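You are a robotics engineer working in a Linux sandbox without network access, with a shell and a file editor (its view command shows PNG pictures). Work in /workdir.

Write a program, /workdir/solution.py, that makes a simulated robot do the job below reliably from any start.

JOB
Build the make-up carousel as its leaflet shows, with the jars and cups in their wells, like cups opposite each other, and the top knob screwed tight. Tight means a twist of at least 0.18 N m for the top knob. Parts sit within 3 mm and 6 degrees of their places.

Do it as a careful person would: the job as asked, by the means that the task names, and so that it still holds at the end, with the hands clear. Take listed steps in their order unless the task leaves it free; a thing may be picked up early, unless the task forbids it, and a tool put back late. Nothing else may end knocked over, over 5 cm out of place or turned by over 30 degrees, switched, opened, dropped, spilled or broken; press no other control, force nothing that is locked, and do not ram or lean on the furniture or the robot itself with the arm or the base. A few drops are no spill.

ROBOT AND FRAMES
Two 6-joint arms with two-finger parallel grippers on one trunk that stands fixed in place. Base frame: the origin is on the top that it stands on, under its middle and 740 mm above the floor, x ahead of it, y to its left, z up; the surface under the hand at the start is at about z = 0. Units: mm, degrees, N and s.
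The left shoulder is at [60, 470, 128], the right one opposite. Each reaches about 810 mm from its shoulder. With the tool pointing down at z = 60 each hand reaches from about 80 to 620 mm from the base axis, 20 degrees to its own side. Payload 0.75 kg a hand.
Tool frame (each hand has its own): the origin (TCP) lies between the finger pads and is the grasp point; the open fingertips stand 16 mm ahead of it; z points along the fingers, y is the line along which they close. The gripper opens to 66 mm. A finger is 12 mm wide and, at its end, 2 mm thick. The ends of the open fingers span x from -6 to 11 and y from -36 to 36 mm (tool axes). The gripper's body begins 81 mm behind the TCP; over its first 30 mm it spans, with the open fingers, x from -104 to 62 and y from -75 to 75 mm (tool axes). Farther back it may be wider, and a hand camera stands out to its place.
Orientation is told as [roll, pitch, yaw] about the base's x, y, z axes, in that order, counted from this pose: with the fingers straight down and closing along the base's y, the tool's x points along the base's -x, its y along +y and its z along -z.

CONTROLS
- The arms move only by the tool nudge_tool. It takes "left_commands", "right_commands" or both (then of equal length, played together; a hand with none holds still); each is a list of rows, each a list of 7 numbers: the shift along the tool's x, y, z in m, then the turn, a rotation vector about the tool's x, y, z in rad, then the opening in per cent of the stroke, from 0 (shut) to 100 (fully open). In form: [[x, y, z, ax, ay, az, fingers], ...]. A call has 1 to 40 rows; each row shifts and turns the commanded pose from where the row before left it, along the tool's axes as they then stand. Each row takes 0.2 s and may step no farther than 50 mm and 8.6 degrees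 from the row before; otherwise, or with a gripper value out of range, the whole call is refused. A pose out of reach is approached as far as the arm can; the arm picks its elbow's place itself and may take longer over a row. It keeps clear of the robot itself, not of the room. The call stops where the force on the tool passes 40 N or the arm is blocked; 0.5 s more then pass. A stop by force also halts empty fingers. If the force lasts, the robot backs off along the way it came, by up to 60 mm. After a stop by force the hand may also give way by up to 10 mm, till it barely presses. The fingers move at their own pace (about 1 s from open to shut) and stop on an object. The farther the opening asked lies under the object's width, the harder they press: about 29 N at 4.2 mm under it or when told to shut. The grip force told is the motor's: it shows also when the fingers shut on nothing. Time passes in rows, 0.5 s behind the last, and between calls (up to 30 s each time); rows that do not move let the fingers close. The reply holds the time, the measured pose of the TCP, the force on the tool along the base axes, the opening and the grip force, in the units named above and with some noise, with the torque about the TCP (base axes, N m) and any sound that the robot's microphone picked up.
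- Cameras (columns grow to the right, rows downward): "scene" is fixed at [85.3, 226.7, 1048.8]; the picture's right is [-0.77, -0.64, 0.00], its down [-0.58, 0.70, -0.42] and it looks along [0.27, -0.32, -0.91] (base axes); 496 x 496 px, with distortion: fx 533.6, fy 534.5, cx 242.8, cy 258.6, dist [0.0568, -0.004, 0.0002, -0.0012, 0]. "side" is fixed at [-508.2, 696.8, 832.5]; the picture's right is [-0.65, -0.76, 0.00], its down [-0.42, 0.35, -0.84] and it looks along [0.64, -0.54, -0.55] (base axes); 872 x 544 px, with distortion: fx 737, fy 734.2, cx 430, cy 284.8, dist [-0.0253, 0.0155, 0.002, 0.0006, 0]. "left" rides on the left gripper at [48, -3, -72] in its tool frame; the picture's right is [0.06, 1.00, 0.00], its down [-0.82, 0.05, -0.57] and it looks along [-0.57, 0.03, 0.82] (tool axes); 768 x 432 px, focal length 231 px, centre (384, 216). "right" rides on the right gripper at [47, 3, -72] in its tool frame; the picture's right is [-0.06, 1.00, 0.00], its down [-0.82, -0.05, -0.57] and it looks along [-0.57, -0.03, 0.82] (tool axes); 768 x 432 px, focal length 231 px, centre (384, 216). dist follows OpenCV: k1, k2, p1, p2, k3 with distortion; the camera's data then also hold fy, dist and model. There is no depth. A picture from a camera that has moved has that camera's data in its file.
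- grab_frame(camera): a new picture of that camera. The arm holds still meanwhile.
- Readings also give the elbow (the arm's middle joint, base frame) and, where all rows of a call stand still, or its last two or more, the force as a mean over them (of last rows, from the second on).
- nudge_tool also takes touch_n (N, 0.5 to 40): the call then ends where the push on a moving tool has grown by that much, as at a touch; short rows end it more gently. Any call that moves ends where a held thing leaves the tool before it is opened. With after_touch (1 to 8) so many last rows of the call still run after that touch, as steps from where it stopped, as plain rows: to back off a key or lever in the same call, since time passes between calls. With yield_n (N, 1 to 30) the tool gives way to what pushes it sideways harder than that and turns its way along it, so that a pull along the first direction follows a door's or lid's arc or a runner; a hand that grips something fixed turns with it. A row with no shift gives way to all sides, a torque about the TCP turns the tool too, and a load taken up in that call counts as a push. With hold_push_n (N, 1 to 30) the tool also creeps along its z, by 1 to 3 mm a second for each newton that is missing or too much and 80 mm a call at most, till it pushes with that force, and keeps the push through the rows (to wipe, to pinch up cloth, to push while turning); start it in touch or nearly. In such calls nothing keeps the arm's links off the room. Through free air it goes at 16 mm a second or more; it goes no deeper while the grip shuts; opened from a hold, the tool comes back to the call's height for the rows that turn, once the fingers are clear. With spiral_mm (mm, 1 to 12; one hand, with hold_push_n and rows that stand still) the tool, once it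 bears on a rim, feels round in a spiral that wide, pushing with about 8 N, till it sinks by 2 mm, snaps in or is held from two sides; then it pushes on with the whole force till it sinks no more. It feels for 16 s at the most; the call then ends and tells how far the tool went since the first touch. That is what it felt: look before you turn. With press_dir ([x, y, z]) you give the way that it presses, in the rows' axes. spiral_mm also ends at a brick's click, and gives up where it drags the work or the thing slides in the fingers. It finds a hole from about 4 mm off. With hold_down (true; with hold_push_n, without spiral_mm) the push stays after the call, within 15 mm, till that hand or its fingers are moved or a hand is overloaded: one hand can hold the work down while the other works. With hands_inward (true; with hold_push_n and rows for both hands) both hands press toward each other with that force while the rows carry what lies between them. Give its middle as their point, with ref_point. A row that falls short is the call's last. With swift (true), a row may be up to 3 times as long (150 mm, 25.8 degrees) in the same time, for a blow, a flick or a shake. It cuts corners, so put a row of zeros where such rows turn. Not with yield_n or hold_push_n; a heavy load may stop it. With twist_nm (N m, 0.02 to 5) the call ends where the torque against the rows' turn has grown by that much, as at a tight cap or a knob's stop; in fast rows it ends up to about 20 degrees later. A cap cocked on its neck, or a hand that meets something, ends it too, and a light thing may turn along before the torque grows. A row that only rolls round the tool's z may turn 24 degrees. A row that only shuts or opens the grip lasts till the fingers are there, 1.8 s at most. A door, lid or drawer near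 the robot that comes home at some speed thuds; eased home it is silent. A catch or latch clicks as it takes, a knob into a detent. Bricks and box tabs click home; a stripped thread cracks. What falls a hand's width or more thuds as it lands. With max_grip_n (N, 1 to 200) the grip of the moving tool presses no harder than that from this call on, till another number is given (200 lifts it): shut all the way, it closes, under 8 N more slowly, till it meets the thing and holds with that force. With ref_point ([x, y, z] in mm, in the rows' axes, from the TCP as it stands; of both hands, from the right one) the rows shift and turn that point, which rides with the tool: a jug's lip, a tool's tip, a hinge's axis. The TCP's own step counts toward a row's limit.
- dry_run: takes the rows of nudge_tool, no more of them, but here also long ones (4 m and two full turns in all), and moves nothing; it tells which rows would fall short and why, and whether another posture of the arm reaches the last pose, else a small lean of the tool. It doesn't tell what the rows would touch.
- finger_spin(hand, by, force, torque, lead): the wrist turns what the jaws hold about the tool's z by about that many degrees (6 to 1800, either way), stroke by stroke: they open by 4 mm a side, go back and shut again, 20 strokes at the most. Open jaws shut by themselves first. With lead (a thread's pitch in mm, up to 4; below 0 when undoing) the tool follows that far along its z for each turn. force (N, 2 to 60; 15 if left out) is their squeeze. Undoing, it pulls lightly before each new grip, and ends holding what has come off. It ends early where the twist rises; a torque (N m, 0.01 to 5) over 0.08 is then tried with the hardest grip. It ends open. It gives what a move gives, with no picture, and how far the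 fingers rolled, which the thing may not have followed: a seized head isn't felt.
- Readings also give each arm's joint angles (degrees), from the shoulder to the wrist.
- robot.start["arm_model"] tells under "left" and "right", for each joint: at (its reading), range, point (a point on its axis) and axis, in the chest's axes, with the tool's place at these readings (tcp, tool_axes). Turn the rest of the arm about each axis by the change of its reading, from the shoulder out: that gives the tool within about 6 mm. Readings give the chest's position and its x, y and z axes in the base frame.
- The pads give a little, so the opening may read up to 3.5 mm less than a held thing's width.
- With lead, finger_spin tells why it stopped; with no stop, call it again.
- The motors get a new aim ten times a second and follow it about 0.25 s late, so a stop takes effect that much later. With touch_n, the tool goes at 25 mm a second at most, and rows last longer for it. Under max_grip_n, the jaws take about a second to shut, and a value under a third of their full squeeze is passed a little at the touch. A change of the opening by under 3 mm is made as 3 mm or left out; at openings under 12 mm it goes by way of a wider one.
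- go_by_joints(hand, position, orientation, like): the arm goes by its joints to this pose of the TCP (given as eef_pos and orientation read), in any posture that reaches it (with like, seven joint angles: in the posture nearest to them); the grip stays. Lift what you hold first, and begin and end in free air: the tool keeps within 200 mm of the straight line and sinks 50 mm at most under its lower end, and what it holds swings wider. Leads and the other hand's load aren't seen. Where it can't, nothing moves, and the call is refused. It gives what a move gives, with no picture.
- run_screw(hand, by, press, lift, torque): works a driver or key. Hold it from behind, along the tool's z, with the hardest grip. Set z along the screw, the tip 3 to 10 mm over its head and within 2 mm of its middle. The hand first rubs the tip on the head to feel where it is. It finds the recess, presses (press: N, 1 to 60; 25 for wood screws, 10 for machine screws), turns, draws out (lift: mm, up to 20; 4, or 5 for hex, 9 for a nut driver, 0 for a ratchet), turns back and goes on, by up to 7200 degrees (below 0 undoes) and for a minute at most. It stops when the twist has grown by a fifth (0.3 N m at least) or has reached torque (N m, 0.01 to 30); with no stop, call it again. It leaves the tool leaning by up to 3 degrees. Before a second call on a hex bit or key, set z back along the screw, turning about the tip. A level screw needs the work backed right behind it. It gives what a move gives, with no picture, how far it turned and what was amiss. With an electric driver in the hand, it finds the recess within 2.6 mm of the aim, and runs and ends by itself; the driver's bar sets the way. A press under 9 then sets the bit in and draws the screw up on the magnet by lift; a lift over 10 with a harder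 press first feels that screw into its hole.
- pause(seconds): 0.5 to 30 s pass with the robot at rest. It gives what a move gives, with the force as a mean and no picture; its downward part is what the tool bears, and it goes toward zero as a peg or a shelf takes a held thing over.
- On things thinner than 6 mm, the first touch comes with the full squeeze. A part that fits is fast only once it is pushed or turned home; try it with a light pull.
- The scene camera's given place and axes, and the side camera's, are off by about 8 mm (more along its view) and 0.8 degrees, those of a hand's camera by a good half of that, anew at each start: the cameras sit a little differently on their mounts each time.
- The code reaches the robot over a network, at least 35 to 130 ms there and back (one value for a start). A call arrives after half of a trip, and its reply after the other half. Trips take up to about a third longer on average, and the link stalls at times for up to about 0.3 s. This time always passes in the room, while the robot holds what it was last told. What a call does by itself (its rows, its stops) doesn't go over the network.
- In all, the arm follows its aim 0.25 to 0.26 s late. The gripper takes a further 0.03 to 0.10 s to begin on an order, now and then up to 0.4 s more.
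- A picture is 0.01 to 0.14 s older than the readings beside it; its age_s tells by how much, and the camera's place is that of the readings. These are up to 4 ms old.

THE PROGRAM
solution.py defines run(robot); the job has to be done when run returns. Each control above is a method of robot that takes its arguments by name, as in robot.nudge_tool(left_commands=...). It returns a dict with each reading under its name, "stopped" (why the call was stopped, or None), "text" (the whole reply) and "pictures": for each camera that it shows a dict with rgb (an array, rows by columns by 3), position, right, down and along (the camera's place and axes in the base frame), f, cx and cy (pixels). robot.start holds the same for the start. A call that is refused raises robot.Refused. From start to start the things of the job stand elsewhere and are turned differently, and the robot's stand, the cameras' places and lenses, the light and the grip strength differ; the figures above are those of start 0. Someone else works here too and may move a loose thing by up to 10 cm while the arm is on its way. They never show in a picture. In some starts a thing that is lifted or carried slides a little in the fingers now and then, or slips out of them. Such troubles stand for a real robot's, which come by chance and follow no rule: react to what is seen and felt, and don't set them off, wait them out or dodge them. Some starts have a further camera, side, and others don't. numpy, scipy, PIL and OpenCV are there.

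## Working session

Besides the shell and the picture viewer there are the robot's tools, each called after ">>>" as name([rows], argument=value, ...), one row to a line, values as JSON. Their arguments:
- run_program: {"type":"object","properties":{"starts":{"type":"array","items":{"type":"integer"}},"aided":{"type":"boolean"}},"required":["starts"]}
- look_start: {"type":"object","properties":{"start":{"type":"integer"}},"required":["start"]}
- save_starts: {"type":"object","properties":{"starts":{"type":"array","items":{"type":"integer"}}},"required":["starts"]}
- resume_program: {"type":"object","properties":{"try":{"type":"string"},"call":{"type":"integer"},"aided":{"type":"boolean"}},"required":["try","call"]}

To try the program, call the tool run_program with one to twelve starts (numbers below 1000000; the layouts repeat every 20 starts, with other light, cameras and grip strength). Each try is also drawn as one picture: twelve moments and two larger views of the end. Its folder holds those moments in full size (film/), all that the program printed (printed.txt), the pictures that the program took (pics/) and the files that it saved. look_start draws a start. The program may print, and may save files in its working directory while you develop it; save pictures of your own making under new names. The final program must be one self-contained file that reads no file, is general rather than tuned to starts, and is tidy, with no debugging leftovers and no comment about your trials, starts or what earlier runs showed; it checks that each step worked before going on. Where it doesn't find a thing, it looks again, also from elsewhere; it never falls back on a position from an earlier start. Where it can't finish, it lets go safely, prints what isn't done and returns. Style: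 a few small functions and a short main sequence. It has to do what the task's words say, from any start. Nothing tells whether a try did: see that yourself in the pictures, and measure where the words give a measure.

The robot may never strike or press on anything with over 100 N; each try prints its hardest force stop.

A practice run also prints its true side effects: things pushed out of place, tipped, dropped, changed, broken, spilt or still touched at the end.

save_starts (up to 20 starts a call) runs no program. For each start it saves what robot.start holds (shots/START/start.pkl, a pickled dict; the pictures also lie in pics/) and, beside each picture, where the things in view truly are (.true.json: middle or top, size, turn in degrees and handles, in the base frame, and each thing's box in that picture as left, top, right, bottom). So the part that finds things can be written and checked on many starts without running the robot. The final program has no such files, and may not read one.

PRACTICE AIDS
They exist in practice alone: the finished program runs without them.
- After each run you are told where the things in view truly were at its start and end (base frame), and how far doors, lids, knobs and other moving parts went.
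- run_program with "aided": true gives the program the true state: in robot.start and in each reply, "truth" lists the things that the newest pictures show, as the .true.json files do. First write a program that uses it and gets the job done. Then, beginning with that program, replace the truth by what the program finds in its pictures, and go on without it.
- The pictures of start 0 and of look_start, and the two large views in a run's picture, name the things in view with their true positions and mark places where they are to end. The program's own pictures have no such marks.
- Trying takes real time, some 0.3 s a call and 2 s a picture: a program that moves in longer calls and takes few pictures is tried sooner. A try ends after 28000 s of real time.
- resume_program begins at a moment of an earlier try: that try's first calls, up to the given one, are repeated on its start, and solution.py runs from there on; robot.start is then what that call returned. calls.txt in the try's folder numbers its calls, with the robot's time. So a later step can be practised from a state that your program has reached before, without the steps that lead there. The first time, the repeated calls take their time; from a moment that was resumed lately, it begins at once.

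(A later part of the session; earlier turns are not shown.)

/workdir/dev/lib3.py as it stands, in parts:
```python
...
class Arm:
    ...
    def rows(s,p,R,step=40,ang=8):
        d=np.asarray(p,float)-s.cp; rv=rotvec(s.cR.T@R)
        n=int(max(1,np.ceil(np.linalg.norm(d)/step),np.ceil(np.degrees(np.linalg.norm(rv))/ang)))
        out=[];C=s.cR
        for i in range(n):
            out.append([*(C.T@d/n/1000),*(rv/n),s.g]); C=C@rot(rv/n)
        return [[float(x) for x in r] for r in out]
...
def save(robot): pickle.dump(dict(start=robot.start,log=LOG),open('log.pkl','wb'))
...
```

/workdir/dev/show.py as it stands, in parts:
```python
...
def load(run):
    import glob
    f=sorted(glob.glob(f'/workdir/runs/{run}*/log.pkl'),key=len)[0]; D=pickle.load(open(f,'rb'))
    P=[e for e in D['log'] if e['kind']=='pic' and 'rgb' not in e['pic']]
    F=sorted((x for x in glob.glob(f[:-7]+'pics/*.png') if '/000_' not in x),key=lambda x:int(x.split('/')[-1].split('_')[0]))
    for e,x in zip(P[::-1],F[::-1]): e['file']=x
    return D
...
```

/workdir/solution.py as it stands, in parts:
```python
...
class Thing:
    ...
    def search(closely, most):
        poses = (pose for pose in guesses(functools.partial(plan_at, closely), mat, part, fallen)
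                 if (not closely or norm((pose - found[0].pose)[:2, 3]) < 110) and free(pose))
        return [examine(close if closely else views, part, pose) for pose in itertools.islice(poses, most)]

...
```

View /tmp/m.png

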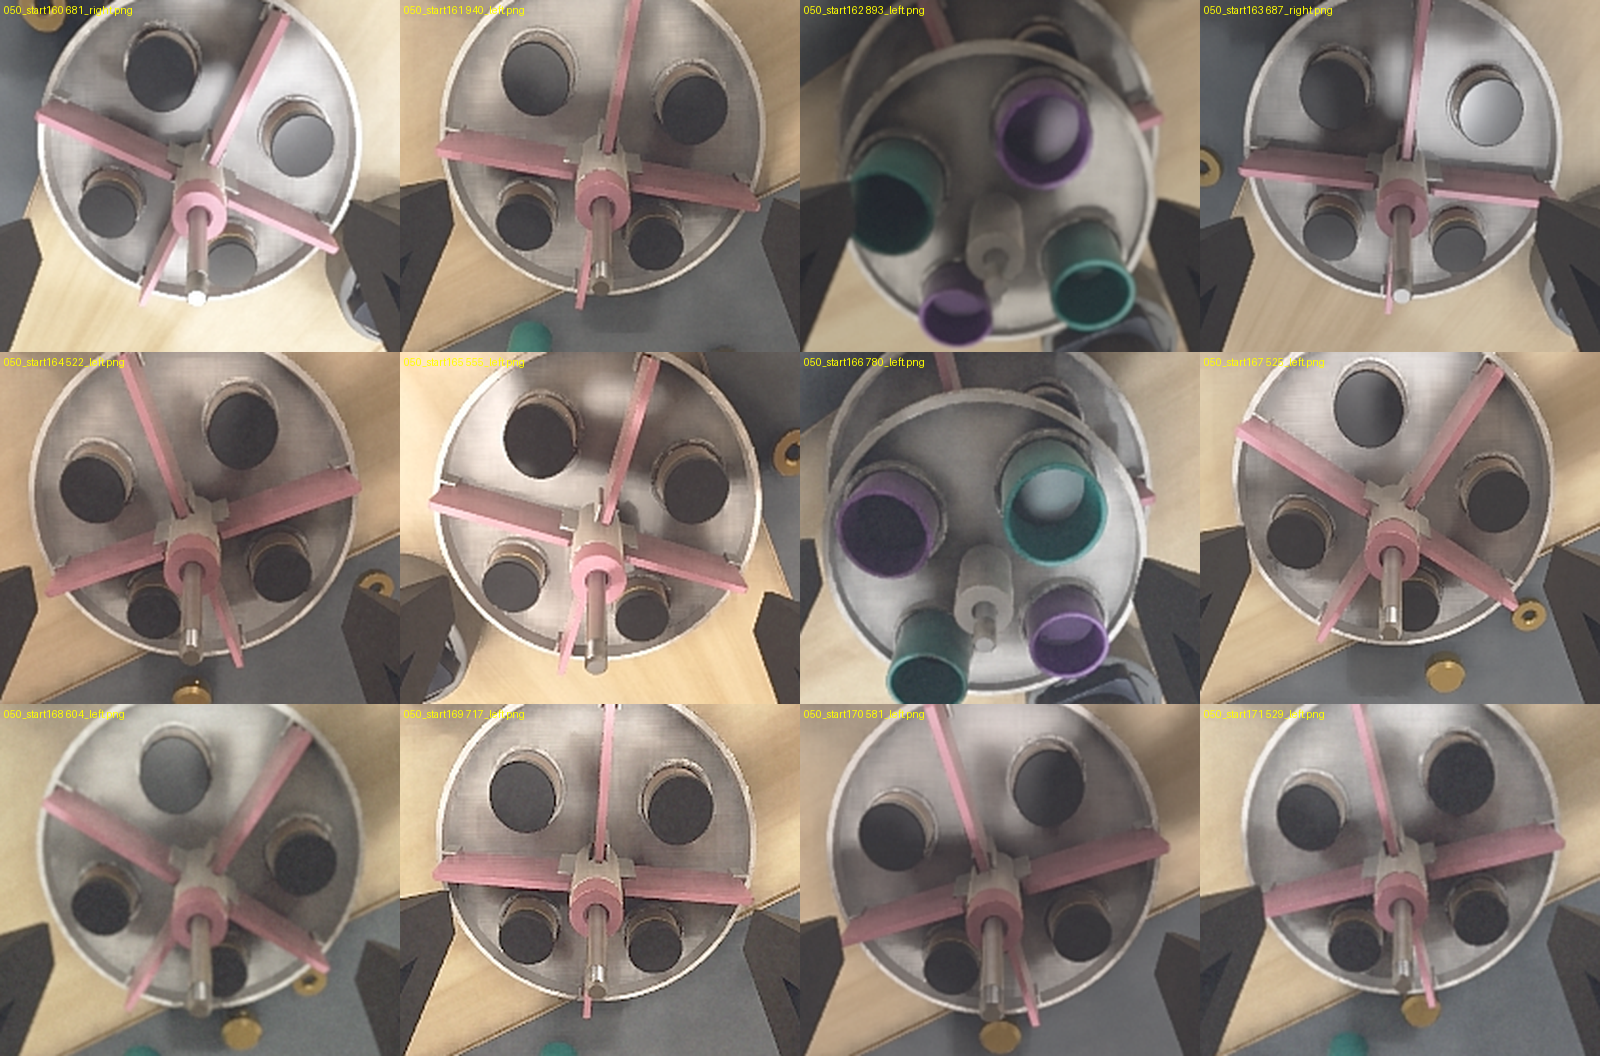

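```bash
cd /workdir/dev; cat > lower2.py <<'E'
import sys,glob,os,re,json,numpy as np
from PIL import Image,ImageDraw
W,H=250,220; rows=[]
for s in sys.argv[1:]:
    r='/workdir/runs/050_start'+s
    P=sorted([p for p in glob.glob(r+'/pics/*.png') if re.search('left|right',os.path.basename(p))],key=lambda p:int(re.match(r'\d+',os.path.basename(p)).group()))
    def cam(p):
        try: d=json.load(open(p[:-3]+'json'))
        except Exception: return np.zeros(3)
        return np.array(d.get('position',[0,0,0]),float)
    C=[cam(p) for p in P]; ok=[c[2]>255 and np.hypot(c[0]-162,c[1]-3)<125 for c in C]
    G=[k for k in range(len(P)-3) if all(ok[k:k+4]) and np.ptp([c[2] for c in C[k:k+4]])<25 and np.hypot(*(np.mean(C[k:k+4],0)[:2]-[162,3]))<25]
    G=[k for k in G if k-1 not in G]; rows.append([(s,P[k+1]) for k in G])
n=7; rows=[r[i:i+n] for r in rows for i in range(0,len(r),n)]
M=Image.new('RGB',(W*n,H*len(rows)))
for j,row in enumerate(rows):
    for i,(s,f) in enumerate(row):
        im=Image.open(f).convert('RGB').crop((264,40,504,251)).resize((W,H),Image.LANCZOS).point(lambda v:int(255*(v/255)**.75))
        ImageDraw.Draw(im).text((4,4),s+' '+os.path.basename(f),fill='yellow'); M.paste(im,(i*W,j*H))
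M.save('/tmp/m.png')
E
python3 lower2.py 161 162 163 166; grep -c "left the tool" ../runs/050_*/printed.txt; grep -n -i -E "debug|start [0-9]|trial|pickle|open\(" ../solution.py; ls /workdir
```

```text
../runs/050_start160/printed.txt:2
../runs/050_start161/printed.txt:0
../runs/050_start162/printed.txt:1
../runs/050_start163/printed.txt:2
../runs/050_start164/printed.txt:0
../runs/050_start165/printed.txt:0
../runs/050_start166/printed.txt:1
../runs/050_start167/printed.txt:0
../runs/050_start168/printed.txt:0
../runs/050_start169/printed.txt:1
../runs/050_start170/printed.txt:0
../runs/050_start171/printed.txt:0
dev
pics
runs
shots
solution.py
start0
tools_t.py
```

View /tmp/m.png

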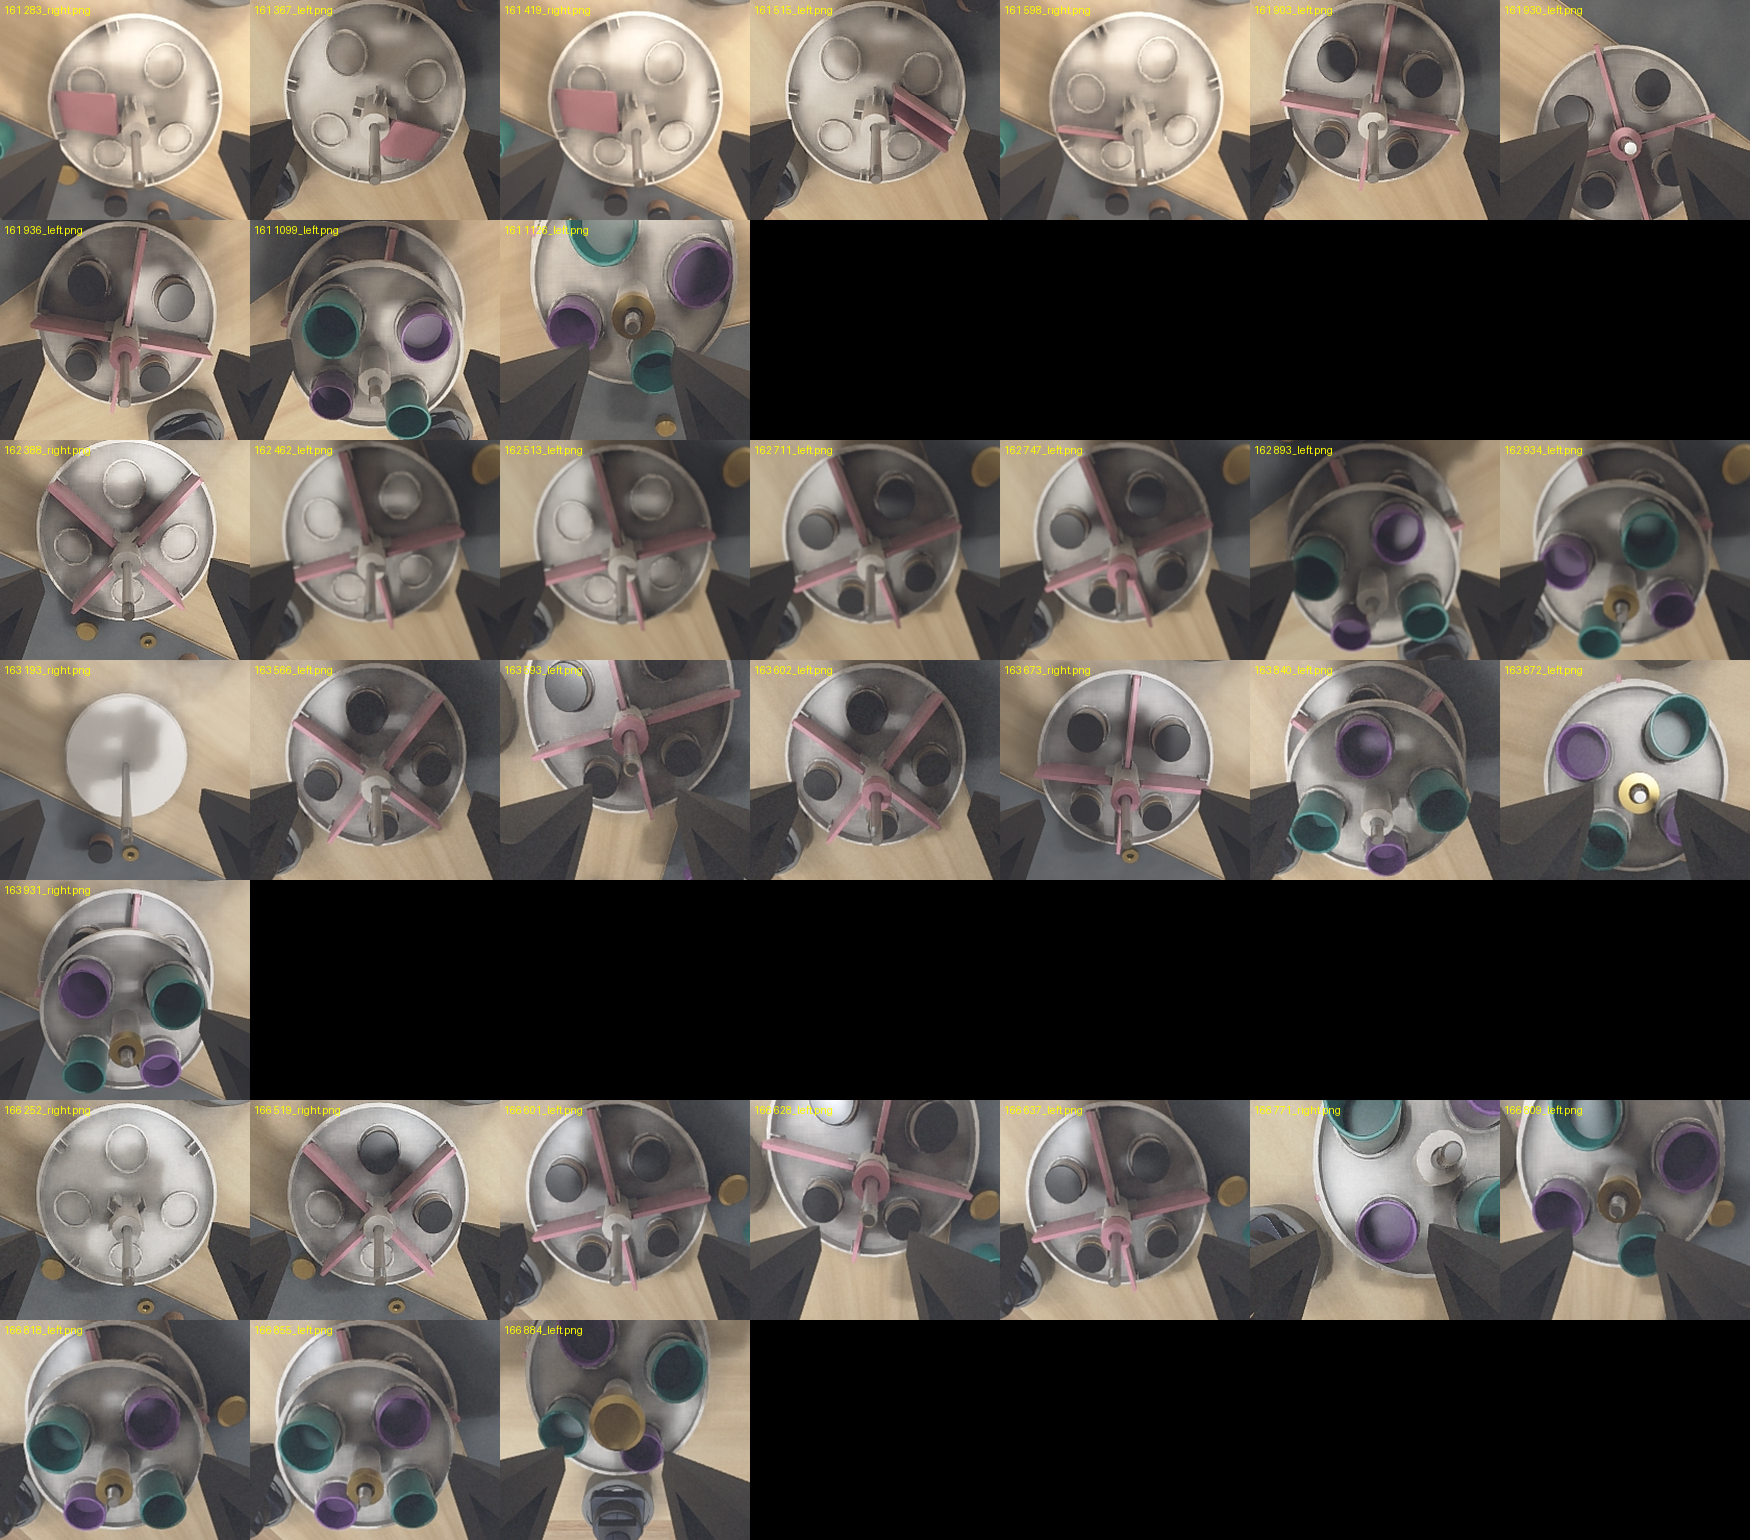

